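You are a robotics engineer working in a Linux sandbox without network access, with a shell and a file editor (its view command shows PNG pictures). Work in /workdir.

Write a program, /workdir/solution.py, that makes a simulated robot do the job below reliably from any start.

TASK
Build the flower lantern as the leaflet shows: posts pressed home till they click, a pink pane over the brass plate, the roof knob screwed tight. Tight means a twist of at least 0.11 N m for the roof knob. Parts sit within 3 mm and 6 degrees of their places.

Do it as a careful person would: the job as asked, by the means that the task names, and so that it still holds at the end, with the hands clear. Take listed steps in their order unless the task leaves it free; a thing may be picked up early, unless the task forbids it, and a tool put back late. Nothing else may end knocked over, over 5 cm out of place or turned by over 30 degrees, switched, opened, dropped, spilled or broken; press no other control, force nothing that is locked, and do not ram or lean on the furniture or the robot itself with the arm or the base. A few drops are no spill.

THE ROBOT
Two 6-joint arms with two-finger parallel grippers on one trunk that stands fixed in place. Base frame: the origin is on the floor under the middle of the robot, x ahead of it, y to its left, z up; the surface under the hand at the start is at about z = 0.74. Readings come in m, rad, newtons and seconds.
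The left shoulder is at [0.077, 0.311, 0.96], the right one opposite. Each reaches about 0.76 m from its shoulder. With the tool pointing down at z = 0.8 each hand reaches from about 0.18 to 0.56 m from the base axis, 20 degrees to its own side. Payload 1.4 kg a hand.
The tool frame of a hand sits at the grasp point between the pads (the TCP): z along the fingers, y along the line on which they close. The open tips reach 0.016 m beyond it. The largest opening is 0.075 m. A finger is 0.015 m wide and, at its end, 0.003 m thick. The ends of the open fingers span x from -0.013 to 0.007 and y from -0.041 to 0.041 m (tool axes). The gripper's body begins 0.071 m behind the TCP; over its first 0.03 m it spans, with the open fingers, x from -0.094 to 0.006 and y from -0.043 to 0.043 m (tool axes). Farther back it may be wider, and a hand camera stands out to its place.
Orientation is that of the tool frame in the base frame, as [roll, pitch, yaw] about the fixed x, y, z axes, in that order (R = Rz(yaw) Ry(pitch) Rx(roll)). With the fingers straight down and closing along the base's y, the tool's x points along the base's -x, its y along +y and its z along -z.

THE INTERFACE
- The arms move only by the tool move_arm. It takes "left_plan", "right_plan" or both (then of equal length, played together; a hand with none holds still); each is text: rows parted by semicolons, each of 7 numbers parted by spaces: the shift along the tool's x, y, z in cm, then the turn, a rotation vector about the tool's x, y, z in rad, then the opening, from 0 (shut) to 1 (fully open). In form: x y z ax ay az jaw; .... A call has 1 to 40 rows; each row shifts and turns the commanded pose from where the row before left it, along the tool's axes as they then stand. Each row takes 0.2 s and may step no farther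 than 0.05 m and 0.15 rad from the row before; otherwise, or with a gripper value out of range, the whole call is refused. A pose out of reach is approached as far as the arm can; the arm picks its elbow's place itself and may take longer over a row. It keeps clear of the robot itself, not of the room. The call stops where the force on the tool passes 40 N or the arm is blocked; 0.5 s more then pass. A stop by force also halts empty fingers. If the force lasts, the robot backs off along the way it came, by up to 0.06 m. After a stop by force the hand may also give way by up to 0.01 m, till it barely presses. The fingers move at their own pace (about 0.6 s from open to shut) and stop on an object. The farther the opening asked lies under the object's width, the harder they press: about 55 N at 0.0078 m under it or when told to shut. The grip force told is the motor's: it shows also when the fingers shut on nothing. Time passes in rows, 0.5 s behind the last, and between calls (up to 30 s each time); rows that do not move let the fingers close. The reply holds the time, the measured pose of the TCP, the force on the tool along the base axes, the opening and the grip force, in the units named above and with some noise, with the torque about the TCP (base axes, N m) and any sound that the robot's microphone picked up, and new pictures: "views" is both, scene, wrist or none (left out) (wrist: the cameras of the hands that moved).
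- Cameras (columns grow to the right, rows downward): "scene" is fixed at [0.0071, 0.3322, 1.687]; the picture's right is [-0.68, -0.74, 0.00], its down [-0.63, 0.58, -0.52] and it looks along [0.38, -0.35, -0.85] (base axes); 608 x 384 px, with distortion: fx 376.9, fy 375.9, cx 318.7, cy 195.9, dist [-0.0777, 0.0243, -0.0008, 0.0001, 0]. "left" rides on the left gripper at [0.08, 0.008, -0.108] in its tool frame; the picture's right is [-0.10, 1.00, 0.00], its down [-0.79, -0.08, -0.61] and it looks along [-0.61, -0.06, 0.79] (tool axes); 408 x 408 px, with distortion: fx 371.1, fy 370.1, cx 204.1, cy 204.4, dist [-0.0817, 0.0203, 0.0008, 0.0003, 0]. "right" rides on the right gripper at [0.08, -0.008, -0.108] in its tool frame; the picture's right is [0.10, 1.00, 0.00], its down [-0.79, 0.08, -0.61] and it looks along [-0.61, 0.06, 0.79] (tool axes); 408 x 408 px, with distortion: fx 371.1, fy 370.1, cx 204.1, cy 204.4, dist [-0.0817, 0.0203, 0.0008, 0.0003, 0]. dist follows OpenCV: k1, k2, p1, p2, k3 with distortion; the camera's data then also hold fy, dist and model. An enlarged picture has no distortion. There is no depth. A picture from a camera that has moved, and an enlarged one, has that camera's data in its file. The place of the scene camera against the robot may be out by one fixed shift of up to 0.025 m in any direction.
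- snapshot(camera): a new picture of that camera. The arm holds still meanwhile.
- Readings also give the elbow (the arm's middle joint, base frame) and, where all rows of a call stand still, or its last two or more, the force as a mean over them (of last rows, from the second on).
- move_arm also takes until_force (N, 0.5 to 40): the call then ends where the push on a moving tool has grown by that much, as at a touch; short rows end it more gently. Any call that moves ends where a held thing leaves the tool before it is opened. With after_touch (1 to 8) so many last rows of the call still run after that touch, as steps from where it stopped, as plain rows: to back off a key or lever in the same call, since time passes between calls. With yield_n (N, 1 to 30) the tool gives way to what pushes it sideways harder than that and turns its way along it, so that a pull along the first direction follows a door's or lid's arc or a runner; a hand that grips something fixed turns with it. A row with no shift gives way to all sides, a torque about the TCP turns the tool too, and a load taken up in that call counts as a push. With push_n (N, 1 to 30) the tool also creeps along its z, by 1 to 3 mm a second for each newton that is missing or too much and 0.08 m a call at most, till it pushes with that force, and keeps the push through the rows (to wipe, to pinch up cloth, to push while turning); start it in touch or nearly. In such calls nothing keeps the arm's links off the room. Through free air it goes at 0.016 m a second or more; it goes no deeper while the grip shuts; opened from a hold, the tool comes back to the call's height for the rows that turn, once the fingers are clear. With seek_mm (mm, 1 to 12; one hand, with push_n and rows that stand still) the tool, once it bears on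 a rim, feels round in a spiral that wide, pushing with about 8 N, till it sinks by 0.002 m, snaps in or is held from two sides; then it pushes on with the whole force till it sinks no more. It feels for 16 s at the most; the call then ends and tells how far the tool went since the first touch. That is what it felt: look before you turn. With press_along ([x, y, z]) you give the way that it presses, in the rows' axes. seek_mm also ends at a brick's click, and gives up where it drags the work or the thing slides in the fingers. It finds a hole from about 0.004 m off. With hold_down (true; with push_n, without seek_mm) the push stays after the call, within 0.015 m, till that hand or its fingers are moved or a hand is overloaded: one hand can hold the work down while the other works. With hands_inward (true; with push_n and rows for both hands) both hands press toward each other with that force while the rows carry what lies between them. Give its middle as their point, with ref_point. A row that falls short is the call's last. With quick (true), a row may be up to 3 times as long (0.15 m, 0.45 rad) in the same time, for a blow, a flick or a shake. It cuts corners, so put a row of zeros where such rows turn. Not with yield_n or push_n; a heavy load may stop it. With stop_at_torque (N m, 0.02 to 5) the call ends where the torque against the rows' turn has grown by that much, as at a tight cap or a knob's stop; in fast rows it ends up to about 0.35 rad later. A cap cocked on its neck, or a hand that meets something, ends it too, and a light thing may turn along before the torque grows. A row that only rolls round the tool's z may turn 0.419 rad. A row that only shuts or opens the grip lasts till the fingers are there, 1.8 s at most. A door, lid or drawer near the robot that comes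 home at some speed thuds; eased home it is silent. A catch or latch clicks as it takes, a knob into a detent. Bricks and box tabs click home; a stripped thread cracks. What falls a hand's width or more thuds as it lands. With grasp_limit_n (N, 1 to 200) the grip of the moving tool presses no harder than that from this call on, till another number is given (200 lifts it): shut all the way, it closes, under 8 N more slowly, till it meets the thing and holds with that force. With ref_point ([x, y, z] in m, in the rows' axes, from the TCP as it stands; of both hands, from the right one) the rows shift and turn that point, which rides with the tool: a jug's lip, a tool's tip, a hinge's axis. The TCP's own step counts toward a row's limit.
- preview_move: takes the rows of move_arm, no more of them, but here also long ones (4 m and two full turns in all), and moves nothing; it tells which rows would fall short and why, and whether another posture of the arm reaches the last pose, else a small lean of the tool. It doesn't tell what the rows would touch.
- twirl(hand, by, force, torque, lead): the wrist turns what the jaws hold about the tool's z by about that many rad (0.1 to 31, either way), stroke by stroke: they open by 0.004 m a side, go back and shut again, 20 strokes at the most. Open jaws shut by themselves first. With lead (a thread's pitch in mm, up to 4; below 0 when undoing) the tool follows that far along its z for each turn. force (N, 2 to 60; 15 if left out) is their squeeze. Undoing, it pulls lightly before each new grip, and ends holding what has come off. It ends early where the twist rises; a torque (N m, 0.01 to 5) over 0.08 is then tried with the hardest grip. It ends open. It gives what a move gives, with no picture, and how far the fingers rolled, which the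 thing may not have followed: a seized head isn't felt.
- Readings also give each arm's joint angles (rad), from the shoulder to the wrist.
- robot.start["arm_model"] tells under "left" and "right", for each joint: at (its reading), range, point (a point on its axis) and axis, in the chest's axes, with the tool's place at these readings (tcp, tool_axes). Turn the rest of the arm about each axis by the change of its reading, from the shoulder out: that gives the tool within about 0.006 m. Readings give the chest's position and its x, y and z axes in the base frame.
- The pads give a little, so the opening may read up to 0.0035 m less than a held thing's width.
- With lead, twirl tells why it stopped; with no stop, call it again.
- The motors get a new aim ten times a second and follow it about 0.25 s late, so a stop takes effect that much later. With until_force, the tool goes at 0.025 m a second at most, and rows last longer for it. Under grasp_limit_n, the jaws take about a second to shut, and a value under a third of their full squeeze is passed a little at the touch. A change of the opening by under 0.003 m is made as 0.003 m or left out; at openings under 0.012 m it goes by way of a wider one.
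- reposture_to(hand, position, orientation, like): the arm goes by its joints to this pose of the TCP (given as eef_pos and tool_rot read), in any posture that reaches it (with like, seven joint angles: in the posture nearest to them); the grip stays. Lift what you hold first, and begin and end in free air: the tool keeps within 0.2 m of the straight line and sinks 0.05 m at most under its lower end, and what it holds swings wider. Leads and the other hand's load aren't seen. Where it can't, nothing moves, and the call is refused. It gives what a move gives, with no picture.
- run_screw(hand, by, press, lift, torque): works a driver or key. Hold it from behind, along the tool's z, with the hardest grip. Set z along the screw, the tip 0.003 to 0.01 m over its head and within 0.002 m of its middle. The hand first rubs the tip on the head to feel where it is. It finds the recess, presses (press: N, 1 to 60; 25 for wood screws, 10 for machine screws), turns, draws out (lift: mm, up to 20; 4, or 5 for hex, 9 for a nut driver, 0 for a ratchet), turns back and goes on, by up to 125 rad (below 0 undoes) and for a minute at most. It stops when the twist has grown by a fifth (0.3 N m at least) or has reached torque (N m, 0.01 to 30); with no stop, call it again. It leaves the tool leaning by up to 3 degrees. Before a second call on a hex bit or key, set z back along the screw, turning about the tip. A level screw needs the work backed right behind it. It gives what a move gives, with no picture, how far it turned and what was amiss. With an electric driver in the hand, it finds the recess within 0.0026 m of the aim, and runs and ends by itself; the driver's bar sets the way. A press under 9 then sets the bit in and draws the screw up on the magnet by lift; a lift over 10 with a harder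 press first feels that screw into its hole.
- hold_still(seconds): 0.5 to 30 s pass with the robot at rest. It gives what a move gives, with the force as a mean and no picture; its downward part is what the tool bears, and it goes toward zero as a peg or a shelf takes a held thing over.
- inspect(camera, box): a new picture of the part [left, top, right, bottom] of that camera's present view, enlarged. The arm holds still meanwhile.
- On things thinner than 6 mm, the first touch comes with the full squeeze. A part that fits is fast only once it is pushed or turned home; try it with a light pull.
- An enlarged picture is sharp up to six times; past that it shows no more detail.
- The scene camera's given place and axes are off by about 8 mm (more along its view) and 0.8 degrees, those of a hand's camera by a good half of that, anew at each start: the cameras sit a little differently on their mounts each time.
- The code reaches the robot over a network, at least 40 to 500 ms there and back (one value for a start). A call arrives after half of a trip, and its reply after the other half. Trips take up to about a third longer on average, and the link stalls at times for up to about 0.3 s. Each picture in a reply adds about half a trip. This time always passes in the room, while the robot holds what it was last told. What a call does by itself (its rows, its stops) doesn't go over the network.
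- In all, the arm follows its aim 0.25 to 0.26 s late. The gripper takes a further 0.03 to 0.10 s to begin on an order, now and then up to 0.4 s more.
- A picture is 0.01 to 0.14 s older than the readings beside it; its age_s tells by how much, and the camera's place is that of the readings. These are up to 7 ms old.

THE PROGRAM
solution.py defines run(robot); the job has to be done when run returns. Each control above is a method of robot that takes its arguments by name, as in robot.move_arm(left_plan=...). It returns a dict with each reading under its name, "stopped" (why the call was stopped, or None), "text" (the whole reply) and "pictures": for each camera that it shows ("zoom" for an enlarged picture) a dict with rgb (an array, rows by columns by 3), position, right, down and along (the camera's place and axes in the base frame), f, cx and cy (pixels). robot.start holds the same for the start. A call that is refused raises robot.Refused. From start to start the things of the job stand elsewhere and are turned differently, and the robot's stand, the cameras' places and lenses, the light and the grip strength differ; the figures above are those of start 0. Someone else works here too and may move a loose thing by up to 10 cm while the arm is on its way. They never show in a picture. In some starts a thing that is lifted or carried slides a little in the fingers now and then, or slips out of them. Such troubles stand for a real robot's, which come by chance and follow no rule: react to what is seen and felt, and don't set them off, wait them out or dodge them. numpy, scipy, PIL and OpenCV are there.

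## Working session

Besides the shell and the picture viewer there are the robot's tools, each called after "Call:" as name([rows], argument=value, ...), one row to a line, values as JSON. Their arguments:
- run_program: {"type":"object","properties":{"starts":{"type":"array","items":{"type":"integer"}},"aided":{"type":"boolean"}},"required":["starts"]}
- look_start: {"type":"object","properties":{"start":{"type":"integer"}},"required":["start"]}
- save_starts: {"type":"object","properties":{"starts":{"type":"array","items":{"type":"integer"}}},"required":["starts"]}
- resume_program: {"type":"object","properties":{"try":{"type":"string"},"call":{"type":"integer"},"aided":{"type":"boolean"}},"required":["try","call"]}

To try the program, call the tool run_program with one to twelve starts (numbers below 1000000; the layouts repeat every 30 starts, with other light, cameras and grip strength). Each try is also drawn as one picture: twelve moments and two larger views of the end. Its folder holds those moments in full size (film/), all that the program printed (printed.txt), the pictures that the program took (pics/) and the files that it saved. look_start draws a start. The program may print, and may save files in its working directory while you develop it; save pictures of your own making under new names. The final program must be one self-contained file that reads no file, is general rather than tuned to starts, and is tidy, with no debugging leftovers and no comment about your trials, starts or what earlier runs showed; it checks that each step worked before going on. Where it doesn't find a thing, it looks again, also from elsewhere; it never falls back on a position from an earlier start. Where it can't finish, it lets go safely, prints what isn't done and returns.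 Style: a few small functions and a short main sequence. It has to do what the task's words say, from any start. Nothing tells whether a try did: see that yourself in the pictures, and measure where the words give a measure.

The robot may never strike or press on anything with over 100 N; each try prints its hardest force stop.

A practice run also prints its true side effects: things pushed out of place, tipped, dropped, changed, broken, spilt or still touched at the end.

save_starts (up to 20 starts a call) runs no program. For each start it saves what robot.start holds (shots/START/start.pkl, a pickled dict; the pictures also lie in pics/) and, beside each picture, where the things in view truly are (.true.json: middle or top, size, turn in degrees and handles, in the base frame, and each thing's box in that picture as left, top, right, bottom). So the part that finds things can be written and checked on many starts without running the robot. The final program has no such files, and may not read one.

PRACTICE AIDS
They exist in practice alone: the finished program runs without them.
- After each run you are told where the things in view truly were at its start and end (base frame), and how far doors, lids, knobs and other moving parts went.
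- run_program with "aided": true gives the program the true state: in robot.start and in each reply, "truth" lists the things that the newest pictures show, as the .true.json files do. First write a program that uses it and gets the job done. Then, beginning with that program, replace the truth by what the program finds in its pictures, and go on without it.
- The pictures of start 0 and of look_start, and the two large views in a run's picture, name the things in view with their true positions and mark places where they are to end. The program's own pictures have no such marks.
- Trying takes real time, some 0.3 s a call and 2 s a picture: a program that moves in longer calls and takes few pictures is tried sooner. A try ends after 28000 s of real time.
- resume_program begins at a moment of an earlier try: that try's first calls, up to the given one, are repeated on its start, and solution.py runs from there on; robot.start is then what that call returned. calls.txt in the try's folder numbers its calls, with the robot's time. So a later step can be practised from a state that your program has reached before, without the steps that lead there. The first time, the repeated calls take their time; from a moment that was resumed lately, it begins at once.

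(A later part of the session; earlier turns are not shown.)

```bash
cd /workdir; wc -l src/*.py; cat src/l_find.py
```

```text
   87 src/a_geom.py
  129 src/b_shape.py
  151 src/c_kit.py
  196 src/d_vision.py
   68 src/e_grid.py
  110 src/f_chain.py
  128 src/g_arm.py
  100 src/h_parts.py
  106 src/i_world.py
  201 src/k_plan.py
  216 src/l_find.py
  361 src/m_handle.py
   84 src/n_job.py
 1937 total


# ---------------------------------------------------------------- finding the parts

# Places from which to look: the hand's x, y and z on the board, and its heading.
LOOKOUTS = [(-0.06, 0.1, 0.21, 0), (-0.06, 0.3, 0.21, 0), (-0.14, 0.38, 0.22, 0), (-0.21, 0.3, 0.23, 0),
            (-0.14, 0.2, 0.22, 0), (-0.21, 0.1, 0.23, 0), (-0.14, 0.01, 0.22, 0)]
MORE_LOOKOUTS = [(-0.02, 0.02, 0.17, 0), (-0.02, 0.2, 0.17, 0), (-0.1, 0.42, 0.2, -25), (-0.18, 0.3, 0.18, -30),
                 (-0.18, 0.1, 0.18, 30)]
ROUNDS = [([], 0.35), (LOOKOUTS, 0.2), (MORE_LOOKOUTS, 0.1)]
AREA = np.array([[-0.236, -0.48], [0.19, 0.48]])
LEANS = np.array([pose()] + [pose(R=turn(angle * DEG * np.r_[way, 0])) for angle in (5, 10, 17, 26, 38, 50)
                            for way in ROUND[::2]])


def travel(world, arm, goal):
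    """Takes the hand to the goal, with the other arm out of the way."""
    for other in world.arms:
        home = other.calibration.robot_on_board @ other.home
        if other is not arm and span(other.T, home) > 0.05:
            other.go(*route(world, other, home))
    if arm.go(*route(world, arm, goal)):
        near = [part for part in world.loose if part in world.things() and math.dist(part.T[:3, 3], arm.T[:3, 3]) < 0.25]
        raise Trouble(f"the {arm.side} arm was stopped on its way", *(part for part in near if not part.holder))


def look_from(world, arm, poses):
    """A list with the picture from the first of the poses that the hand can get to, or an empty one."""
    goal = next((T for T in poses if within_reach(world, arm, T) and room(world, T, OPEN) > 0.02), None)
    with suppress(NoWay):
        if goal is not None:
            arm.jaw = OPEN
            travel(world, arm, goal)
            view, = world.look(arm).views
            view.local, view.holder = view.T, None
            return [view]
    return []


def look_round(world, lookouts):
    """Pictures from those lookouts, on either side of the board, that a hand can get to."""
    views = []
    for side in (1, -1):
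        for x, y, z, yaw in lookouts:
            poses = (hand_pose([x, side * y, z + up], side * yaw * DEG, tilt * DEG) for up in (0, 0.04) for tilt in range(0, 30, 5))
            for arm in free_arms(world, side * (y + 0.1))[:1]:
                views += look_from(world, arm, poses)
    return views


def in_sight(world, arm, T, part):
    """Whether other things leave most of the part open to the camera of a hand at pose T."""
    others = world.things(*world.with_load(part))
    return hidden((T @ arm.mount)[:3, 3], apply(part.T, part.shape.middle), others).mean() < 0.5


def look_closely(world, part, count):
    """Up to so many pictures of the part, from different sides."""
    views, middle = [], apply(part.T, part.centre)
    middle[2] = max(apply(thing.T, thing.centre)[2] for thing in world.with_load(part))
    for arm in free_arms(world, middle[1]):
        for swing in np.array([0, 65, -65, 115, -115, 30, -30]) * DEG:
            poses = (hand_pose(middle, bearing(arm, part.T) + swing, tilt * DEG) @ pose(-far * EZ)
                     for far in (0.1, 0.12, 0.15, 0.19) for tilt in (20, 5, 35, -10))
            if len(views) < count:
                views += look_from(world, arm, (T for T in poses if T[2, 3] > 0.105 and in_sight(world, arm, T, part)))
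    return views


def resting(part, posture, xs, ys, things):
    """The poses in which the part, put down in that posture at each x and y, comes to rest on the things.

    It stays level where its middle is borne, and elsewhere leans so that its middle comes lowest.
    """
    points, step = apply(posture, part.shape.middle), xs[1] - xs[0]
    rim = int(np.linalg.norm(points, axis=1).max() / step) + 1
    wider = [axis[0] + step * np.arange(-rim, len(axis) + rim) for axis in (xs, ys)]
    table = np.stack(np.meshgrid(*wider, [-MAT_THICK], indexing="ij"), -1)
    ground = relief(1000 * EZ, table.reshape(-1, 3), things).reshape(table.shape[:2]).astype(np.float32)
    lifts = np.full((len(LEANS), len(xs), len(ys)), -1, np.float32)
    for lift, lean in zip(lifts, LEANS):
        leaning = apply(lean, points)
        leaning = leaning[np.argsort(-leaning[:, 2])]
        underside = dict(zip(map(tuple, (leaning[:, :2] / step).round().astype(int) + rim), leaning[:, 2].tolist()))
        for (i, j), z in underside.items():
            np.maximum(lift, ground[i:i + len(xs), j:j + len(ys)] - z, out=lift)
    middles = [apply(lean @ posture, part.centre)[2] + 3 * MM * lean_of(lean) for lean in LEANS]
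    lowest = (lifts.T + middles).T.argmin(0) * (ground[rim:-rim, rim:-rim] < lifts[0] - MM)
    poses = (LEANS @ posture)[lowest]
    poses[..., :3, 3] += np.dstack([*np.meshgrid(xs, ys, indexing="ij"), np.take_along_axis(lifts, lowest[None], 0)[0]])
    return poses.reshape(-1, 4, 4)


def likely_poses(world, views, part, tip, area, count):
    """The places in an area at which the part, tipped over by about that much, best explains the pictures' edges.

    Each is a score with the poses there and round about.
    """
    posture, known = part.tipped(tip), world.things(part)
    turns, size = 1 if tip == 90 else max(part.turns, 4), np.abs(apply(posture, part.shape.middle)[:, :2]).max()
    step, found = 0.007 if size > 0.04 else 0.004, []
    xs, ys = (np.arange(*ends, step) for ends in area.T)
    about = round(0.007 / step) * np.array([0, 1, -1, len(ys), -len(ys), len(ys) + 1, len(ys) - 1, 1 - len(ys), -1 - len(ys)])
    fields, tints = [edge_field(view, step / 0.0027, known) for view in views], []
    for view in views if part.tint is not None else []:
        bare = (view.heights([world.room, *known]) < 0).astype(np.float32)
        tints.append(cv2.GaussianBlur(np.dstack([view.tinted(part.tint) * bare, bare]), (0, 0), 8))
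    for yaw in [0] if turns > 4 else np.arange(-np.pi / turns, np.pi / turns, 0.007 / size):
        level = upright(0, 0, 0, yaw) @ posture
        poses = resting(part, level, xs, ys, known)
        middles, edges, tinted = poses[:, :3] @ np.r_[part.centre, 1], *np.zeros((2, 2, len(poses)))
        for view, field, tint in zip_longest(views, fields, tints):
            pixels = view.project(middles)
            seen = np.flatnonzero(view.inside(pixels, -20))
            edges[:, seen] += edge_scores(view, field, part.shape, poses[seen], 150)
            if tint is not None:
                tinted += tint[tuple(np.clip(pixels.astype(int), 0, view.size - 1).T[::-1])].T * view.inside(pixels)
        raised = np.clip((middles[:, 2] - apply(level, part.centre)[2]) / 0.02, 0, 1)
        scores = edges[0] / (edges[1] + 20) + 0.5 * tinted[0] / (tinted[1] + 1) - 0.25 * raised
        scores -= 0.15 * np.arccos(np.minimum(poses[:, 2, :3] @ level[2, :3], 1))
        found += [(scores[i], poses.take(i + about, 0, mode="clip")) for i in np.argsort(-scores)[:200]]
    best = []
    for score, poses in sorted(found, key=lambda entry: -entry[0]):
        if len(best) < count and all(math.dist(poses[0, :3, 3], others[0, :3, 3]) > 0.02 for _, others in best):
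            best.append((score, poses))
    return best


def spun(part, place, tip, handicap):
    """Guesses for the part on a level place, tipped over by that much and turned every way."""
    part.local = part.tipped(tip)
    angles = np.arange(0, 360 if tip % 180 else 360 / part.turns, 15) * DEG
    return [(place @ upright(0, 0, 0, angle) @ part.local, part.doubt([3, 3, 1], 3, 8), 7, handicap) for angle in angles]


def locate(world, views, part, seats):
    """Gives the part the pose that the pictures bear out best, on one of the seats or anywhere else.

    Returns its lead over the best pose elsewhere, and over the best in another posture.
    """
    def apart(T, other):
        return math.dist(apply(T, part.centre), apply(other, part.centre))

    def weigh(rough, guesses, holder=None):
        tried.append((rough, world.settle(views, part, guesses) + 0.03 * bool(holder), part.T, holder))

    tried = [(0.7, 0, pose([1, 1, 1]), None)]
    tips = {0: 0} | {tip: handicap * (0.4 if part.found_again else 1) for tip, handicap in part.tips.items()}
    for seat in seats:
        part.holder, part.local = seat.holder, seat.local
        guesses = [(moved(seat.local, rise * EZ), part.doubt(2, 2, 3), 6, 0) for rise in np.arange(0, seat.depth + MM, 4 * MM)]
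        weigh(0.5, guesses + part.nearby(), seat.holder)
        if (part.fitted or part is world.base) and tried[-1][1] > 0.48:
            return 1, 1
    for tip in [tip for tip in tips if tip % 90 == 0]:
        rough, fine, T, _ = max(tried, key=lambda entry: sum(entry[:2]))
        area = apply(T, part.centre)[:2] + [[-0.02], [0.02]] if rough + fine > 1.25 else AREA
        part.holder = part.local = None
        for rough, poses in likely_poses(world, views, part, tip, area, 4 if area is AREA else 1):
            part.local = poses[0]
            weigh(rough, [(T, part.doubt([4, 4, 1.5], 4, 5), radius, tips[tip] + 0.2 * abs(lean_of(T) - tip * DEG))
                          for T in poses for radius in (4, 9)])
    _, _, T, holder = max(tried[1:], key=lambda entry: sum(entry[:2]))
    ground = upright(*apply(T, part.centre)[:2], apply(T, part.shape.middle)[:, 2].min())
    for tip, rise in [(tip, 0) for tip in tips if tip % 180] + [(0, 0), (0, part.seat.depth)] * bool(holder):
        weigh(0, spun(part, moved(ground, rise * EZ), tip, tips[tip]), holder)
    rated = [(fine + max(rough for rough, _, other, _ in tried if apart(T, other) < 0.015), T, holder)
             for _, fine, T, holder in tried]
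    best, part.local, holder = max(rated[1:], key=lambda entry: entry[0])
    elsewhere = [score for score, T, _ in rated if apart(T, part.T) > 0.03]
    otherwise = [score for score, T, _ in rated if lean_of(inv(T) @ part.T) > 45 * DEG]
    part.hand_to(holder)
    return best - max(elsewhere), best - max([0, *otherwise])


def search(world, parts, rounds):
    """Looks for the parts, round by round; each round gives lookouts, and the lead that a find then needs."""
    views, missing = [], list(parts)
    for lookouts, enough in rounds:
        views += look_round(world, lookouts) if missing else []
        for part in list(missing):
            believed = Seat(part.local, part.holder)
            seats = [seat for seat in (believed, part.origin, part.seat) if seat.local is not None]
            lead, clear = locate(world, views, part, seats) if lookouts else (0, 0)
            for _ in range(1 if lookouts else 2):
                if lead < 0.25 or clear < 0.15:
                    views += look_closely(world, part, 3)
                    lead, clear = locate(world, views, part, seats)
            if lead > enough:
                missing.remove(part)
            else:
                part.local, part.holder = believed.local, believed.holder
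    for part in missing:
        if part.local is None:
            raise Trouble(f"the {part.name} was not found")
    return views


def showing(world, views, tint, part, points):
    """How much of the tint the views show at those points of the part (mm)."""
    points = apply(part.T, np.array(points) * MM)
    return np.concatenate([[0], *(view.at(view.tinted(tint), points, world.things()) for view in views)]).mean()


def survey(world):
    """Finds the parts, and sorts the panes so that the pink ones go over the brass plate and across from it."""
    world.find_board()
    views = search(world, [world.base, world.roof, world.frame, world.candle, world.cup, world.knob], ROUNDS[1:])
    faces = [[x, y, z] for x in (-28, 28) for y in (-2, 2) for z in (40, 60, 80)]
    pink = sorted(world.panes, key=lambda pane: showing(world, views, PINK, pane, faces))[2:]
    plate = np.array([[-66.5, y, z] for y in (-12, 0, 12) for z in (9, 15)])
    brass = [showing(world, views, BRASS, world.base, plate @ turn(k * np.pi / 2 * EZ)) for k in range(4)]
    pairs = [[pane for pane in world.panes if (pane in pink) == wanted] for wanted in (True, False)]
    if max(brass[1::2]) > max(0.3, *brass[::2]):
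        pairs.reverse()
    world.panes = [pane for pair in zip(*pairs) for pane in pair]
```

```bash
cd /workdir; cat src/m_handle.py
```

```text
# ---------------------------------------------------------------- handling

LEAD, SNUG, TIGHT = 1 * MM / (2 * np.pi), 0.14, 0.21


def pick(world, arm, part, grasp, rise):
    """Looks at the part from close by, takes it and lifts it, unless the hand turns out to have no way in."""
    opening = min(part.width + GAP, OPEN)
    for _ in range(3):
        way_in, before = approach(world, arm, part.T @ grasp, opening, part, part.T), part.local
        if way_in is None:
            return False
        views = [] if in_sight(world, arm, way_in, part) else look_closely(world, part, 1)
        arm.jaw = opening
        travel(world, arm, way_in)
        if world.settle(views + world.look(arm).views, part, part.nearby()) < (0.3 if part.found_again else 0.5):
            part.local = before
            raise Trouble(f"the {part.name} is not where it was", part)
        if span(before, part.local) < 6 * MM:
            break
    arm.go(moved(part.T @ grasp, 2 * MM * EZ), stride=0.012)
    arm.steer(part.T @ grasp, within=0.7 * MM)
    arm.grip(0)
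    if abs(arm.opening - part.width + 1.2 * MM) > min(3.5 * MM, 0.4 * part.width):
        raise Trouble(f"the {part.name} was not caught", part)
    views, arm.held = world.look(arm).views, part
    part.hand_to(arm)
    centred = moved(part.local, -(part.local @ grasp)[1, 3] * EY)
    world.settle(views, part, [(centred, in_hand(arm, 0.7, 1.5, 1), 8, 0)])
    lift(world, arm, part.T[2, 3] + rise)
    return True


def lift(world, arm, height):
    """Draws the held part straight up to that height; one that comes out of a rack has to be seen there."""
    for _ in range(3):
        if arm.held.T[2, 3] < height - 6 * MM:
            arm.go(moved(arm.T, (height - arm.held.T[2, 3]) * EZ), stride=0.015)
            if arm.held in world.posts + world.panes:
                follow_hold(world, arm, arm.view(), carried=True)


def in_hand(arm, down, ahead, pitch):
    """The covariance of the held part's pose, if it may have slid down or ahead, or pitched between the pads."""
    pads = inv(arm.held.T) @ pose(apply(arm.T, 8 * MM * EZ), turn(heading(arm.T) * EZ))
    R, p = pads[:3, :3], pads[:3, 3]
    J = np.block([[R, np.cross(p, R.T).T], [np.zeros((3, 3)), R]]) * spread([ahead, 0.3, down], [0.3, pitch, 0.3])
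    return J @ J.T


def follow_hold(world, arm, view, carried):
    """Corrects the held part's pose if the picture shows that it has slid or pitched between the fingers."""
    part, before, tried = arm.held, arm.held.local, []
    play, cost = (in_hand(arm, 1, 1.2, 0.6), 0.6) if carried else (in_hand(arm, 0.5, 0.3, 0.2), 1.5)
    guesses = [(slide, play, (6, 2.5), cost * min(1, slide / 3) if slide > 0 else -slide / 2) for slide in np.arange(-3, 19, 1.5)]
    guesses += [(0, in_hand(arm, size, size / 2, size), (4 * size, 6, 2.5), 4.5 if pressing(arm) else 8) for size in (4, 10)]
    for slide, doubt, radii, handicap in guesses:
        part.local = moved(before, -slide * MM * arm.T[2, :3])
        fit = Fit({part: doubt}, world.things()).refine([view], world.with_load(part), radii)
        tried.append((fit.evidence() - handicap, part.local))
    part.local = max(tried, key=lambda entry: entry[0])[1]


def shiftable(world, view, seat):
    """How far the lantern, and the part that the seat is on, may have shifted, so far as the view can tell."""
    free = {part: part.doubt([0.5, 0.5, 0.1], 0.05, 0.5) for part in seat.chain()[1:2]}
    free |= {world.base: world.base.doubt([1, 1, 0.01], 0.01, 1)}
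    return {part: doubt * (1 if len(view.visible(part, world.things())) > 15 else 0.02) for part, doubt in free.items()}


def watch(world, arm, seat, close=False, carried=False):
    """Measures the held part against the lantern."""
    part, view = arm.held, arm.view()
    follow_hold(world, arm, view, carried)
    free = shiftable(world, view, seat) | {part: in_hand(arm, 0.3, 0.05, 0.3)}
    fit, base = world.look(arm, free, part if close else None, radius=8, view=view), world.base
    if close and seat.holder is base:
        shifts = [(moved(base.local, 1.5 * MM * np.r_[way, 0]), free[base], 3, 0.03) for way in ROUND[::4]]
        world.settle(fit.views, base, [(base.local, free[base], 3, 0), *shifts])
    return fit


def offset(part, seat):
    """How far the part's foot is beside its place, at the worst, and how high above it."""
    off = apply(part.T, part.foot) - apply(part.nearest_turn(seat.T), part.foot)
    return np.abs(off[:, :2] @ seat.T[:2, :2]).max(), off[:, 2].mean()


def over(arm, seat, height):
    """The hand's pose that holds its part at that height over the seat."""
    return moved(arm.held.nearest_turn(seat.T), height * EZ) @ inv(arm.held.local)


def align(world, arm, seat):
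    """Brings the part's foot just over the mouth of its seat; it stays above the seat's top till it is nearly in line."""
    part = arm.held
    for slack in np.linspace(0.6, 1.1, 5) * MM:
        height = (seat.depth if offset(part, seat)[0] < 2 * MM else seat.top) + 2.5 * MM
        arm.steer(over(arm, seat, height), apply(part.local, part.foot))
        watch(world, arm, seat, close=True)
        beside, above = offset(part, seat)
        if beside < slack and 1 * MM < above - seat.depth < 7 * MM:
            return


def push_down(arm, force, seconds, **options):
    way = arm.reading_for(moved(arm.T, -0.02 * EZ))[:3, 3] - arm.reading[:3, 3]
    arm.send(arm.still(round(seconds / 0.2)), push_n=force, press_along=list(unit(way) @ arm.reading[:3, :3]), **options)


def pressing(arm):
    return arm.force[2] > 4.5


def lift_out(world, arm, seat, what_happened):
    """Lifts the part clear of its seat, and returns the trouble that it had there."""
    arm.go(over(arm, seat, seat.top + 8 * MM), stride=0.012)
    return Trouble(f"the {arm.held.name} {what_happened}", world.base, seat.holder, arm.held)


def enter(world, arm, seat):
    """Gets the part's foot into the mouth of its seat. Where it meets the rim, that tells how far off the foot is."""
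    part = arm.held
    for attempt in range(5):
        align(world, arm, seat)
        for _ in range(3):
            push_down(arm, 5, 1, **{"seek_mm": 4} if attempt and part not in world.panes else {})
            if pressing(arm) or part.clicked or 15 * MM < offset(part, seat)[1] < seat.depth - seat.bite - 2 * MM:
                break
        watch(world, arm, seat)
        above = offset(part, seat)[1] - seat.depth
        if above < -seat.bite or part.clicked:
            return
        if pressing(arm) and above < 4 * MM:
            sight = apply(part.T, part.foot).mean(0) - (arm.T @ arm.mount)[:3, 3]
            part.local = inv(arm.T) @ moved(part.T, -(above + 0.5 * MM) / sight[2] * sight)
        ease(arm)
        arm.go(moved(arm.T, 3 * MM * EZ))
    raise lift_out(world, arm, seat, "did not go into its place")


def sink(world, arm, seat):
    """Lowers the part in its guides till it stands."""
    part = arm.held
    for force in (5, 5, 5, 5, 8, 8):
        height = offset(part, seat)[1]
        if height > 15 * MM and arm.force[2] > 12:
            raise lift_out(world, arm, seat, "jammed on its way down")
        elif height > 15 * MM:
            arm.steer(over(arm, seat, max(height - 30 * MM, 8 * MM)), within=0.8 * MM)
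            watch(world, arm, seat)
        elif part.clicked or height < 4 * MM and pressing(arm):
            return
        elif height < -10 * MM:
            raise lift_out(world, arm, seat, "found nothing to stand on")
        else:
            push_down(arm, force, 0.8 + max(height, 0) / 0.008)


def ease(arm):
    """Takes the pressure off."""
    for _ in range(4):
        if arm.force[2] > 3.5:
            arm.go(moved(arm.T, (arm.force[2] - 1) / 3000 * EZ))


def draw_back(world, arm, part):
    back = approach(world, arm, arm.T, arm.jaw, part, part.T)
    arm.go(moved(arm.T, -0.04 * arm.T[:3, 2]) if back is None else back, stride=0.012)


def let_go(arm):
    ease(arm)
    arm.grip(arm.forget().width + GAP)


def release(world, arm, seat):
    """Lets go, draws back, and sees how the part stands. One that has clicked is in its place."""
    part = arm.held
    let_go(arm)
    draw_back(world, arm, part)
    view = arm.view()
    world.look(arm, shiftable(world, view, seat), radius=8, view=view)
    part.hand_to(seat.holder)
    beside = inv(seat.T) @ part.T
    level = seat.local @ upright(*beside[:2, 3], 0, yaw_of(beside))
    proud = 1 if part in world.posts else 0.1
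    guesses = [(level, part.doubt([2, 2, proud], 0.1, 2), 12, 0), (part.local, part.doubt(3, 3, 3), 12, 0.12)]
    if part.clicked:
        world.settle([view], part, [(seat.local, part.doubt(0.3, 0.1, 0.3), 4, 0)])
        part.local = part.local if in_place(part, seat) else seat.local
    elif world.settle([view], part, guesses if lean_of(seat.T) < 10 * DEG else part.nearby()) < 0.35:
        raise Trouble(f"the {part.name} is not where it was put", *world.with_load(part))


def press_home(world, post, seat):
    """Takes the post anew with the wrist straight above it, and pushes harder and harder till it clicks."""
    arm, grasp, _, _ = next_move(world, post, seat, 0, holds([[42], [56], [72]], [15, 10, 20]))
    if arm.held or pick(world, arm, post, grasp, 0):
        start = arm.T
        for force in range(8, 33, 4):
            if not post.clicked and math.dist(arm.T[:2, 3], start[:2, 3]) < 4 * MM:
                push_down(arm, force, 1)
        release(world, arm, seat)
    if not post.clicked:
        raise Trouble("a post did not click", post)


def carry(world, part, seat, rise=0.02, last_holds=None):
    """Brings the part to just above its seat, putting it down on the way if need be; returns the arm that holds it."""
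    for _ in range(7):
        arm, grasp, target, goal = next_move(world, part, seat, rise, last_holds or part.holds)
        if arm.held or pick(world, arm, part, grasp, rise):
            travel(world, arm, moved(goal, (target.top + 8 * MM) * EZ) @ inv(part.local))
            fit = watch(world, arm, target, carried=True)
            for under in target.chain()[1:]:
                if fit.support(under)[1] > 40 and fit.share(under) < (0.15 if under.found_again else 0.3):
                    raise Trouble(f"the {under.name} is not where it was", world.base, under)
            if target is seat:
                return arm
            set_down(world, arm, target)
    raise Trouble(f"the {part.name} could not be brought to its place", part)


def set_down(world, arm, seat):
    if seat.depth:
        enter(world, arm, seat)
    else:
        arm.steer(over(arm, seat, 3 * MM), within=1.5 * MM)
    sink(world, arm, seat)
    release(world, arm, seat)


def roll(arm, knob, angle, step, **options):
    """Turns the hand about the knob's axis, following its thread; tells whether that was stopped."""
    axis, before = pose(knob.T[:3, 3]), swing_of(arm, arm.T)
    goals = [axis @ upright(0, 0, LEAD * a, a) @ inv(axis) @ arm.T
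             for a in np.linspace(0, angle, 2 + int(abs(angle) / step))[1:]]
    stopped = arm.go(*goals, **options)
    if arm.jaw == 0:
        knob.local = moved(knob.local, LEAD * (swing_of(arm, arm.T) - before) * EZ)
    return bool(stopped)


def regrip(world, arm, knob, seat):
    """Opens, turns back, looks at the knob on its stud and takes it anew; returns the gap under it."""
    arm.grip(knob.width + GAP)
    roll(arm, knob, seat.swing - swing_of(arm, arm.T), 10 * DEG)
    view = arm.view()
    free = shiftable(world, view, seat) | {world.roof: world.roof.doubt([0.5, 0.5, 0.1], 0.05, 2)}
    fit = world.look(arm, free | {knob: knob.doubt([0.1, 0.1, 0.5], 0.01, 0)}, view=view)
    if min(fit.share(knob), fit.share(world.roof)) < 0.4:
        raise Trouble("the knob or the roof has come out of its place", world.base, world.roof, knob)
    return knob.local[2, 3] - seat.local[2, 3]


def put_on_stud(world, arm, seat, grasp):
    """Sees how the knob sits in the fingers, now that it shows against the roof, and stands it on its stud."""
    knob = arm.held
    knob.local = pose(inv(grasp)[:3, 3], knob.local[:3, :3])
    guesses = [(moved(knob.local, [ahead * MM, 0, down * MM]), in_hand(arm, 2, 2, 0.5), 6, 0.004 * np.hypot(ahead, down))
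               for ahead in range(-9, 10, 3) for down in range(0, 16, 3)]
    world.settle([arm.view()], knob, guesses)
    enter(world, arm, seat)
    if offset(knob, seat)[1] < 3 * MM:
        raise lift_out(world, arm, seat, "missed its stud")


def screw_on(world, seat):
    """Stands the knob on its stud and turns it, stroke by stroke, till it is down and a fresh grip finds it tight."""
    knob, grasp, down = world.knob, holds([[12]], [0])[0], False
    if knob.holder not in world.arms and math.dist(knob.T[:3, 3], seat.T[:3, 3]) < 10 * MM:
        arm = next_move(world, knob, seat, 0, [grasp])[0]
        if not pick(world, arm, knob, inv(knob.T) @ upright(*knob.T[:3, 3], bearing(arm, knob.T) + seat.swing) @ grasp, 0):
            raise NoWay("no hand can get at the knob", knob)
    else:
        arm = carry(world, knob, seat, last_holds=[grasp])
        put_on_stud(world, arm, seat, grasp)
    arm.held, knob.holder, knob.local = None, seat.holder, moved(seat.local, offset(knob, seat)[1] * EZ)
    for _ in range(22):
        if down:
            arm.go(moved(arm.T, -1.5 * MM * EZ))
            stopped = roll(arm, knob, -30 * DEG, 1.5 * DEG, stop_at_torque=TIGHT)
        else:
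            stopped = roll(arm, knob, -seat.swing - swing_of(arm, arm.T), 10 * DEG, stop_at_torque=SNUG)
        gap = regrip(world, arm, knob, seat)
        if down and stopped and gap < 0.7 * MM:
            return draw_back(world, arm, knob)
        down = stopped and gap < 1.2 * MM
        arm.steer(upright(*knob.T[:3, 3], bearing(arm, knob.T) + seat.swing) @ grasp, within=0.6 * MM)
        arm.grip(0)
    raise Trouble("the knob is not tight", knob)


def in_place(part, seat):
    miss = inv(part.nearest_turn(seat.T)) @ part.T
    within = 3.5 * MM if seat.holder else 10 * MM
    return (not isinstance(part.holder, Arm) and np.linalg.norm(miss[:3, 3]) < within
            and np.linalg.norm(turn_vector(miss)) < 5 * DEG)


def put_in(world, part, seat, rise=0.02):
    """Puts the part on its seat, unless it is there, and sees that it is."""
    part.seat = seat
    if not in_place(part, seat):
        for other in [arm.held for arm in world.arms if arm.held not in (part, None)]:
            set_aside(world, other, other.T[:2, 3])
        set_down(world, carry(world, part, seat, rise), seat)
    if not in_place(part, seat):
        raise Trouble(f"the {part.name} does not sit in its place", part)
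    part.hand_to(seat.holder)
    part.fitted = bool(seat.holder)


def set_aside(world, part, near, suits=lambda place: True):
    """Stands the part on a free place that suits, if an arm can get at it."""
    for place in [place for place in free_places(world, part, near, 0.015) if suits(place)][:9:2]:
        with suppress(NoWay):
            seat = Seat(upright(*place), play=8)
            return set_down(world, carry(world, part, seat), seat)


def recover(world, doubted):
    """Finds the parts that are in doubt, and puts back those that have come out of their places in the lantern.

    One that a hand still holds is put down, to be taken anew.
    """
    held = [part for part in doubted if part.holder in world.arms]
    lying = [part for part in world.things() if part in doubted and part not in held]
    for part in lying:
        part.found_again = True
    for arm in free_arms(world, 0):
        for part in [part for part in lying if math.dist(arm.T[:3, 3], apply(part.T, part.centre)) < 0.07][:1]:
            arm.grip(max(part.width + GAP, arm.jaw))
            draw_back(world, arm, part)
    search(world, lying, ROUNDS)
    for part in held:
        if part not in world.panes:
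            set_aside(world, part, part.T[:2, 3])
            search(world, [] if part.holder else [part], ROUNDS)
    for part in lying + held:
        if part.fitted:
            put_in(world, part, part.seat)


def insist(world, step):
    """Takes the step; after a trouble, it looks anew and tries again."""
    troubles, doubted = [], set()
    while True:
        try:
            recover(world, doubted & set(world.things()))
            doubted.clear()
            return step(world)
        except Trouble as trouble:
            troubles.append(str(trouble))
            if troubles.count(str(trouble)) > 3 or len(troubles) > 9:
                raise
            doubted.update(trouble.parts)
            print(f"Trying again, as {trouble}.")
```

```bash
cd /workdir; cat src/a_geom.py src/g_arm.py src/h_parts.py src/i_world.py
```

```text
import math
from contextlib import suppress
from functools import cache
from itertools import zip_longest

import cv2
import numpy as np
from scipy.linalg import block_diag
from scipy.ndimage import gaussian_filter1d
from scipy.spatial import ConvexHull
from scipy.spatial.transform import Rotation

MM, DEG, GAMMA = 0.001, np.pi / 180, 2.2
EX, EY, EZ = np.eye(3)


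class Trouble(Exception):
    """A step did not work. The parts given with the reason may not be where they were thought to be."""

    def __init__(self, reason, *parts):
        super().__init__(reason)
        self.parts = parts


class NoWay(Trouble):
    """No arm can make a move."""


# ---------------------------------------------------------------- geometry

def turn(vector):
    return cv2.Rodrigues(np.array(vector, float))[0]


def turn_vector(R):
    return Rotation.from_matrix(R[:3, :3]).as_rotvec()


def pose(position=(0, 0, 0), R=np.eye(3)):
    T = np.eye(4)
    T[:3, :3], T[:3, 3] = R, position
    return T


def upright(x, y, z=0.0, yaw=0.0):
    return pose([x, y, z], turn(yaw * EZ))


def inv(T):
    return pose(-T[:3, :3].T @ T[:3, 3], T[:3, :3].T)


def apply(T, points):
    return np.asarray(points, float) @ T[:3, :3].T + T[:3, 3]


def moved(T, shift):
    return pose(T[:3, 3] + shift, T[:3, :3])


def nudge(step):
    """The pose of a small step: three shifts, then a rotation vector."""
    return pose(step[:3], turn(step[3:]))


def step_of(T):
    return np.r_[T[:3, 3], turn_vector(T)]


def unit(v):
    return v / np.maximum(np.linalg.norm(v, axis=-1, keepdims=True), 1e-12)


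def spread(shift_mm, turn_deg):
    return np.r_[np.broadcast_to(shift_mm, 3) * MM, np.broadcast_to(turn_deg, 3) * DEG]


def yaw_of(T):
    return np.arctan2(T[1, 0] - T[0, 1], T[0, 0] + T[1, 1])


def lean_of(T):
    return np.arccos(np.clip(T[2, 2], -1, 1))


def wrap(angle, period):
    return (angle + period / 2) % period - period / 2


def camera_pose(picture):
    axes = np.c_[picture["right"], picture["down"], picture["along"]]
    return pose(picture["position"], Rotation.from_matrix(axes).as_matrix())


class Arm(Thing):
    """One arm. As a thing it is the hand, at its best known pose on the board."""

    def __init__(self, robot, side):
        super().__init__(None, np.eye(4), name=side)
        self.robot, self.side, self.sign = robot, side, 1 if side == "left" else -1
        self.joints = Chain(robot.start, side)
        self.calibration = Calibration(self.joints, upright(-0.47, 0, -0.748))
        self.angles, self.jaw, self.held = np.array(robot.start[side + "_joint angles"])[JOINTS], OPEN, None
        self.home, self.located, self.barred = hand_pose([0.25, self.sign * 0.42, 0.99], 0, 0), False, []
        self.read(robot.start)
        self.mount = inv(self.reading) @ camera_pose(robot.start["pictures"][side])

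    def read(self, reply):
        side, angles = self.side, np.array(reply[self.side + "_joint angles"])[JOINTS]
        self.calibration.travelled(angles - self.angles)
        self.reply, self.angles = reply, angles
        self.reading = pose(reply[side + "_eef_pos"], Rotation.from_euler("xyz", reply[side + "_tool_rot"]).as_matrix())
        self.force, self.opening = np.array(reply[side + "_wrist_force"]), reply[side + "_opening"]
        self.shape = hand_shape(self.opening)
        self.local = self.calibration.predict(self.angles, self.reading)
        self.errors = self.calibration.errors(self.angles, self.calibration.state)

    def posture(self, T):
        """The joints' readings for a pose of the hand on the board, and how far the arm falls short of it."""
        return self.joints.solve(inv(self.calibration.robot_on_board) @ T, self.errors)

    @property
    def shoulder(self):
        return apply(self.calibration.robot_on_board, self.joints.points[0])

    def reading_for(self, T):
        """What the motors have to read for the hand to be truly at that pose."""
        reading = self.reading @ inv(self.local) @ T
        return reading @ inv(self.calibration.predict(self.posture(T)[0], reading)) @ T

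    def rows(self, start, end, stride=0.03, swing=0.11):
        shift, rotation = end[:3, 3] - start[:3, 3], turn_vector(inv(start) @ end)
        n = int(np.ceil(max(np.linalg.norm(shift) / stride, np.linalg.norm(rotation) / swing, 1e-3)))
        return [np.r_[100 * shift / n @ start[:3, :3] @ turn(rotation * i / n), rotation / n, self.jaw / OPEN]
                for i in range(n)]

    def still(self, count=1):
        return [np.r_[np.zeros(6), self.jaw / OPEN]] * count

    def send(self, rows, **options):
        """Plays the rows; returns why they were stopped, if they were."""
        for first in range(0, len(rows), 40):
            plan = "; ".join(" ".join(f"{value:.5f}" for value in row) for row in rows[first:first + 40])
            self.read(self.robot.move_arm(**{self.side + "_plan": plan}, **options))
            if self.held and any(sound in str(self.reply.get("heard")) for sound in ("snap", "click")):
                self.held.clicked = True
            if self.held and self.jaw == 0 and self.dropped():
                raise Trouble(f"the {self.held.name} slipped out of the fingers", self.forget())
            if self.reply["stopped"]:
                break
        return self.reply["stopped"]

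    def dropped(self):
        return "left the tool" in (self.reply["stopped"] or "") or self.opening < 0.6 * self.held.width

    def forget(self):
        """Leaves the held part where it is, and returns it."""
        part, self.held = self.held, None
        part.hand_to(None)
        return part

    def go_by_readings(self, *readings, stride=0.03, **options):
        legs = zip((self.reading, *readings), readings)
        return self.send([row for leg in legs for row in self.rows(*leg, stride)] + self.still(), **options)

    def go(self, *goals, **options):
        stopped = self.go_by_readings(*map(self.reading_for, goals), **options)
        if "out of reach" in self.reply["text"] and math.dist(self.T[:3, 3], goals[-1][:3, 3]) > 15 * MM:
            self.barred.append(goals[-1])
            raise Trouble(f"the {self.side} arm fell short")
        return stopped

    def steer(self, goal, points=np.zeros((1, 3)), within=0.4 * MM):
        """Small corrections till the hand is at the goal, as judged at points that ride with it, or meets something."""
        for slack in np.linspace(1, 2, 9):
            off = apply(self.T, points) - apply(goal, points)
            miss = step_of(inv(self.T) @ goal)
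            there = (np.abs(off) < slack * within * np.array([1, 1, 2.5])).all() and np.linalg.norm(miss[3:]) < slack * DEG
            bearing_down = self.force[2] > 12 and off[:, 2].mean() > 0
            if there or bearing_down or self.go_by_readings(self.reading @ nudge(0.7 * miss)):
                return

    def grip(self, opening, **options):
        self.jaw = min(opening, OPEN)
        return self.send(self.still(), **options)

    def picture(self):
        return self.robot.snapshot(camera=self.side)["pictures"][self.side]

    def view(self):
        return View(self.picture(), self.mount, self)

    def close_views(self, view, points, half=68):
        """Enlarged pictures round those of the points that the view shows."""
        pixels = view.project(points)
        middles = np.clip(pixels[view.inside(pixels, 0)], half, view.size - half).astype(int)
        boxes = [[int(edge) for edge in (*(middle - half), *(middle + half))] for middle in middles]
        return [View(self.robot.inspect(camera=self.side, box=box)["pictures"]["zoom"], self.mount, self) for box in boxes]

    def doubt(self):
        return self.calibration.covariance(self.angles, self.reading)

    def learn(self, fit):
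        self.calibration.learn(self.angles, self.reading, self.local, fit.doubt(self))

    def fit_mount(self, picture):
        """Finds how the camera sits on the hand from the outline of the open fingers; tells whether it did."""
        dimmed, fingers, tried = {**picture, "rgb": np.clip(picture["rgb"], 25, 80)}, Thing(finger_outline(), np.eye(4)), []
        for ahead in (0, -8, 8, -16, 16, -24, 24):
            view = View(dimmed, self.mount @ pose(ahead * MM * EZ))
            fit = Fit({view: spread(4, 0.4)}).refine([view], [fingers], (32, 12, 4, 2))
            tried.append((fit.share(fingers), view.local))
        share, mount = max(tried, key=lambda entry: entry[0])
        self.mount = mount if share > 0.7 else self.mount
        return share > 0.7


# ---------------------------------------------------------------- the parts

# Tints, as weights of the logarithms of red, green and blue.
BROWN, WHITE, PINK, BRASS = np.array([[1, -1.5, 0.5], [0, 0, 0.4], [1, -1, 0], [0, 1, -1]])
TILTS = (10, 0, 20, 30, -10, 40, -20, 50, -30, 60, 70)


def hold(tilt, height, x=0, y=0, yaw=0, reach=7):
    """The hand's pose on a part, with the fingertips reaching beyond a point of it (mm and degrees)."""
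    return hand_pose(np.array([x, y, height]) * MM, yaw * DEG, tilt * DEG) @ pose((reach - 16) * MM * EZ)


def holds(places, tilts=TILTS):
    """Holds at each tilt and place: how low on the part the fingertips come, then x, y and yaw."""
    return [hold(tilt, lowest + 7 * (np.cos(tilt * DEG) + abs(np.sin(tilt * DEG))), *place)
            for tilt in tilts for lowest, *place in places]


def tipping_holds(height):
    """Holds with which a part can be laid down or stood up."""
    return [hold(tilt, height, reach=reach) for reach in (8, 4)
            for tilt in (-40, 50, -50, 40, -130, 140, -140, 130, -80, 100, -170)]


class Part(Thing):
    """A part of the kit. It looks the same after each of `turns` equal turns about its upright.

    Its body is `width` wide between the fingers and `height` high; its `foot` points go into its seat first (mm).
    `tips` maps the angles at which it can rest tipped over to how much better it must fit them than upright.
    """

    def __init__(self, name, shape, turns, width, height, holds, tipping=(), tips=(), foot=((0, 0, 0),), local=None,
                 tint=None):
        super().__init__(shape, local, name=name)
        self.turns, self.width, self.centre, self.foot = turns, width * MM, height / 2 * MM * EZ, np.array(foot) * MM
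        self.holds, self.tipping, self.tips, self.tint = holds, list(tipping), dict(tips), tint
        self.clicked = self.fitted = self.found_again = False
        self.origin = self.seat = Seat(local)

    def turned(self, T):
        return [T @ upright(0, 0, 0, 2 * np.pi * k / self.turns) for k in range(self.turns)]

    def nearest_turn(self, T, like=None):
        """Of the poses that look like T, the one that is turned most like the part, or like another pose."""
        yaw = yaw_of(inv(T) @ (self.T if like is None else like))
        return T @ upright(0, 0, 0, yaw if self.turns > 4 else yaw - wrap(yaw, 2 * np.pi / self.turns))

    def tipped(self, degrees):
        """Its pose when it is tipped over by that much, resting on a level with its middle over the origin."""
        T = pose(R=turn(degrees * DEG * EY))
        return moved(T, -np.r_[apply(T, self.centre)[:2], apply(T, self.shape.middle)[:, 2].min()])

    def doubt(self, shift, lean, twist):
        """The covariance of its pose if it may have shifted along the board's axes, leant and turned (mm, degrees)."""
        idle = self.turns > 4 and abs(self.T[2, 2]) > 0.8
        J = block_diag(*[self.T[:3, :3].T] * 2) * spread(shift, [lean, lean, 0.01 if idle else twist])
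        return J @ J.T

    def nearby(self):
        """Guesses for its pose, if it may have shifted or leant a little."""
        shifts, doubt = np.r_[[[0, 0]], 3.5 * ROUND[::6], 8 * ROUND[::4]] * MM, self.doubt([3, 3, 0.5], 1.5, 3)
        return ([(moved(self.local, [x, y, 0]), doubt, 12, 4 * np.hypot(x, y)) for x, y in shifts]
                + [(self.local @ pose(R=turn(lean * DEG * EX)), doubt, 6, 0.02) for lean in (-2.5, 2.5)])

    def hand_to(self, holder):
        self.local, self.holder = inv(holder.T) @ self.T if holder else self.T, holder


class Seat(Thing):
    """A part's place, on another part or on the board, into which it goes down by `depth` (lengths in mm).

    The part is clear of all round it at the height `top`, and surely in the seat's mouth once it is `bite` deep.
    The hand should come to it turned by `swing` from the way that its arm points, and reach `play` beyond it.
    """

    def __init__(self, local, holder=None, depth=0, top=0, bite=2.5, swing=0, play=0):
        super().__init__(None, local, holder)
        self.depth, self.top, self.bite = depth * MM, max(top, depth) * MM, bite * MM
        self.swing, self.play = swing, play * MM


def kit():
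    posts = [Part("post", post_shape(), 4, 20, 110, holds([[56], [42], [72]]), tipping_holds(64), {90: 0.05},
                  local=upright(0.06, 0.15 + 0.06 * k)) for k in range(4)]
    panes = [Part("pane", pane_shape(), 2, 3, 98, holds([[70, -8], [58, -18], [78], [82, 10]]),
                  foot=[[38, 0, 0], [-38, 0, 0]], local=upright(0.043, -0.15 - 0.06 * k)) for k in range(4)]
    base = Part("base", base_shape(), 1, 56, 24, holds([[25.5, 0, 0, yaw] for yaw in (0, 30, -30, 60, -60)]), local=np.eye(4))
    cup = Part("cup", cup_shape(), 24, 44, 20, holds([[8]]), tipping_holds(10), {90: 0.15, 180: 0.25})
    candle = Part("candle", candle_shape(), 24, 36, 44, holds([[21]]), tipping_holds(30), {90: 0.05}, tint=WHITE)
    frame = Part("frame", frame_shape(), 4, 29, 11, holds([[2, 0, 46.4], [2, 0, -46.4]]), foot=[[45, 45, 0], [45, -45, 0]])
    roof = Part("roof", roof_shape(), 4, 28, 62, holds([[44, 0, 0, yaw] for yaw in (0, 30, -30)]))
    knob = Part("knob", knob_shape(), 24, 28, 28, holds([[10]]), tipping_holds(18), {64: 0.15, 90: 0.15, 180: 0.06},
                tint=BROWN)
    return posts, panes, [base, cup, candle, frame, roof, knob]


def on_mat(points):
    return (np.abs(np.asarray(points)[..., :2] - MAT_MIDDLE) < MAT_HALF).all(-1)


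# ---------------------------------------------------------------- knowing where things are

class World:
    """What is known of the board, the parts and the arms."""

    def __init__(self, robot):
        self.board, self.room = Thing(board_shape(), np.eye(4), name="board"), Thing(room_shape(), np.eye(4))
        self.stand = Thing(stand_shape(), np.eye(4))
        self.arms = [Arm(robot, "left"), Arm(robot, "right")]
        self.posts, self.panes, self.loose = kit()
        self.base, self.cup, self.candle, self.frame, self.roof, self.knob = self.loose

    def things(self, *but):
        parts = [part for part in self.loose + self.posts + self.panes if all(node.local is not None for node in part.chain())]
        return [thing for thing in [self.board, *parts] if thing not in but]

    def with_load(self, *holders):
        """The parts among the holders, and those that ride on them."""
        return [thing for thing in self.things() if any(node in holders for node in thing.chain())]

    def place_over_grid(self, arm, view, doubt):
        """Places the hand by the mat's lines; of the whole squares that may be, it takes those that suit the picture."""
        expected, over_grid = arm.local, pose_over_grid(view)
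        if over_grid is None:
            return False
        first = over_grid @ inv(arm.mount)
        shifts = np.array([[i, j, 0] for i in range(-7, 8) for j in range(-18, 19)]) * GRID
        astray = step_of(inv(expected) @ first) + np.c_[shifts @ expected[:3, :3], np.zeros_like(shifts)]
        strain = (astray @ np.linalg.inv(doubt + np.diag(spread(2, 0.5) ** 2)) * astray).sum(1)
        shifts, arm.local = shifts[strain < min(strain.min() + 16, 50)], first
        lead, marks = 50 if len(shifts) > 30 else 25, self.things()
        if len(shifts) > 5:
            field, slides = edge_field(view), np.array([pose(-shift) for shift in shifts])
            agreeing, counted = sum(edge_scores(view, field, mark.shape, slides @ mark.T, 1500) for mark in marks)
            shifts = shifts[np.argsort(0.3 * counted - agreeing)[:5]]
        tried = []
        for shift in shifts:
            arm.local = moved(first, shift)
            hits, sought = Fit({arm: spread(8, 2)}, self.things()).refine([view], marks, (4, 2.5)).support(*marks)
            tried.append((hits - 0.4 * sought, arm.local))
        tried.sort(key=lambda entry: -entry[0])
        rivals = [score + lead for score, T in tried if np.linalg.norm(T[:3, 3] - tried[0][1][:3, 3]) > 0.01]
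        found = bool(tried) and tried[0][0] > max([20] + rivals)
        arm.local = tried[0][1] if found else expected
        return found

    def look(self, arm, parts=None, close=None, radius=12, view=None):
        """Takes a picture, and enlarged ones of the foot of `close`, and fits the hand and the given parts to them.

        `parts` maps each to how far it may be off. The fit's `anchored` tells whether the board was seen.
        """
        view, parts, doubt = view or arm.view(), parts or {}, arm.doubt()
        sought, fit = self.with_load(*parts), Fit({arm: doubt} | parts, self.things())
        fit.anchored = (np.diag(doubt) < spread(3, 0.9) ** 2).all() or self.place_over_grid(arm, view, doubt)
        if fit.anchored:
            fit.refine([view], [self.board], (8, 4, 2))
            fit.anchored = fit.support(self.board)[0] >= 12 and fit.share(self.board) > 0.4
        if not fit.anchored:
            fit.undo()
        anchors = [self.board] * int(fit.anchored)
        if parts:
            fit.refine([view], sought, np.geomspace(radius, 2.5, 3), anchors)
        closer = arm.close_views(view, apply(close.T, close.foot)) if close else []
        if closer:
            fit.refine([view, *closer], [*sought, *anchors], (5, 3))
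        if fit.anchored or self.base in parts and fit.share(self.base) > 0.4:
            arm.learn(fit)
        fit.views = [view, *closer]
        return fit

    def stands_out(self, tints, part):
        """A bonus, from -0.15 to 0.15, for as much of the part as shows its tint in the views."""
        middle, disc = apply(part.T, part.centre), part.width / 2 * np.r_[0.45 * ROUND, 0.8 * ROUND]
        values = [view.at(tint, middle + disc @ view.T[:3, :2].T, self.things(part)) for view, tint in tints.items()]
        return 0.3 * (np.concatenate([[0.5], *values]).mean() - 0.5)

    def settle(self, views, part, guesses):
        """Fits the part from each guess (pose, doubt, search radius, handicap); keeps the best and returns its score."""
        tried, tints = [], {view: view.tinted(part.tint) for view in views if part.tint is not None}
        for part.local, doubt, radius, handicap in guesses:
            fit = Fit({part: doubt}, self.things()).refine(views, self.with_load(part), np.geomspace(radius, 2.5, 3))
            tried.append((fit.share(*self.with_load(part)) + self.stands_out(tints, part) - handicap, part.local))
        score, part.local = max(tried, key=lambda entry: entry[0])
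        return score

    def find_board(self):
        """Each hand looks over the middle of the table till it knows where it is on the board."""
        knowing = None
        for arm in self.arms:
            arm.go_by_readings(arm.home)
        for across, yaw in ((0.1, 0), (0.04, -12), (0.2, 0), (0.06, 15)):
            for arm in self.arms:
                if arm.located:
                    continue
                arm.go_by_readings(hand_pose([0.28, arm.sign * across, 0.96], arm.sign * yaw * DEG, -5 * DEG))
                picture = arm.picture()
                if knowing:
                    arm.calibration.adopt_board(knowing.calibration)
                    arm.read(arm.reply)
                arm.located = arm.fit_mount(picture) and self.look(arm, view=View(picture, arm.mount, arm)).anchored
                knowing = arm if arm.located else knowing
                arm.go_by_readings(arm.home)
        if not all(arm.located for arm in self.arms):
            raise Trouble("the work board was not found")
```

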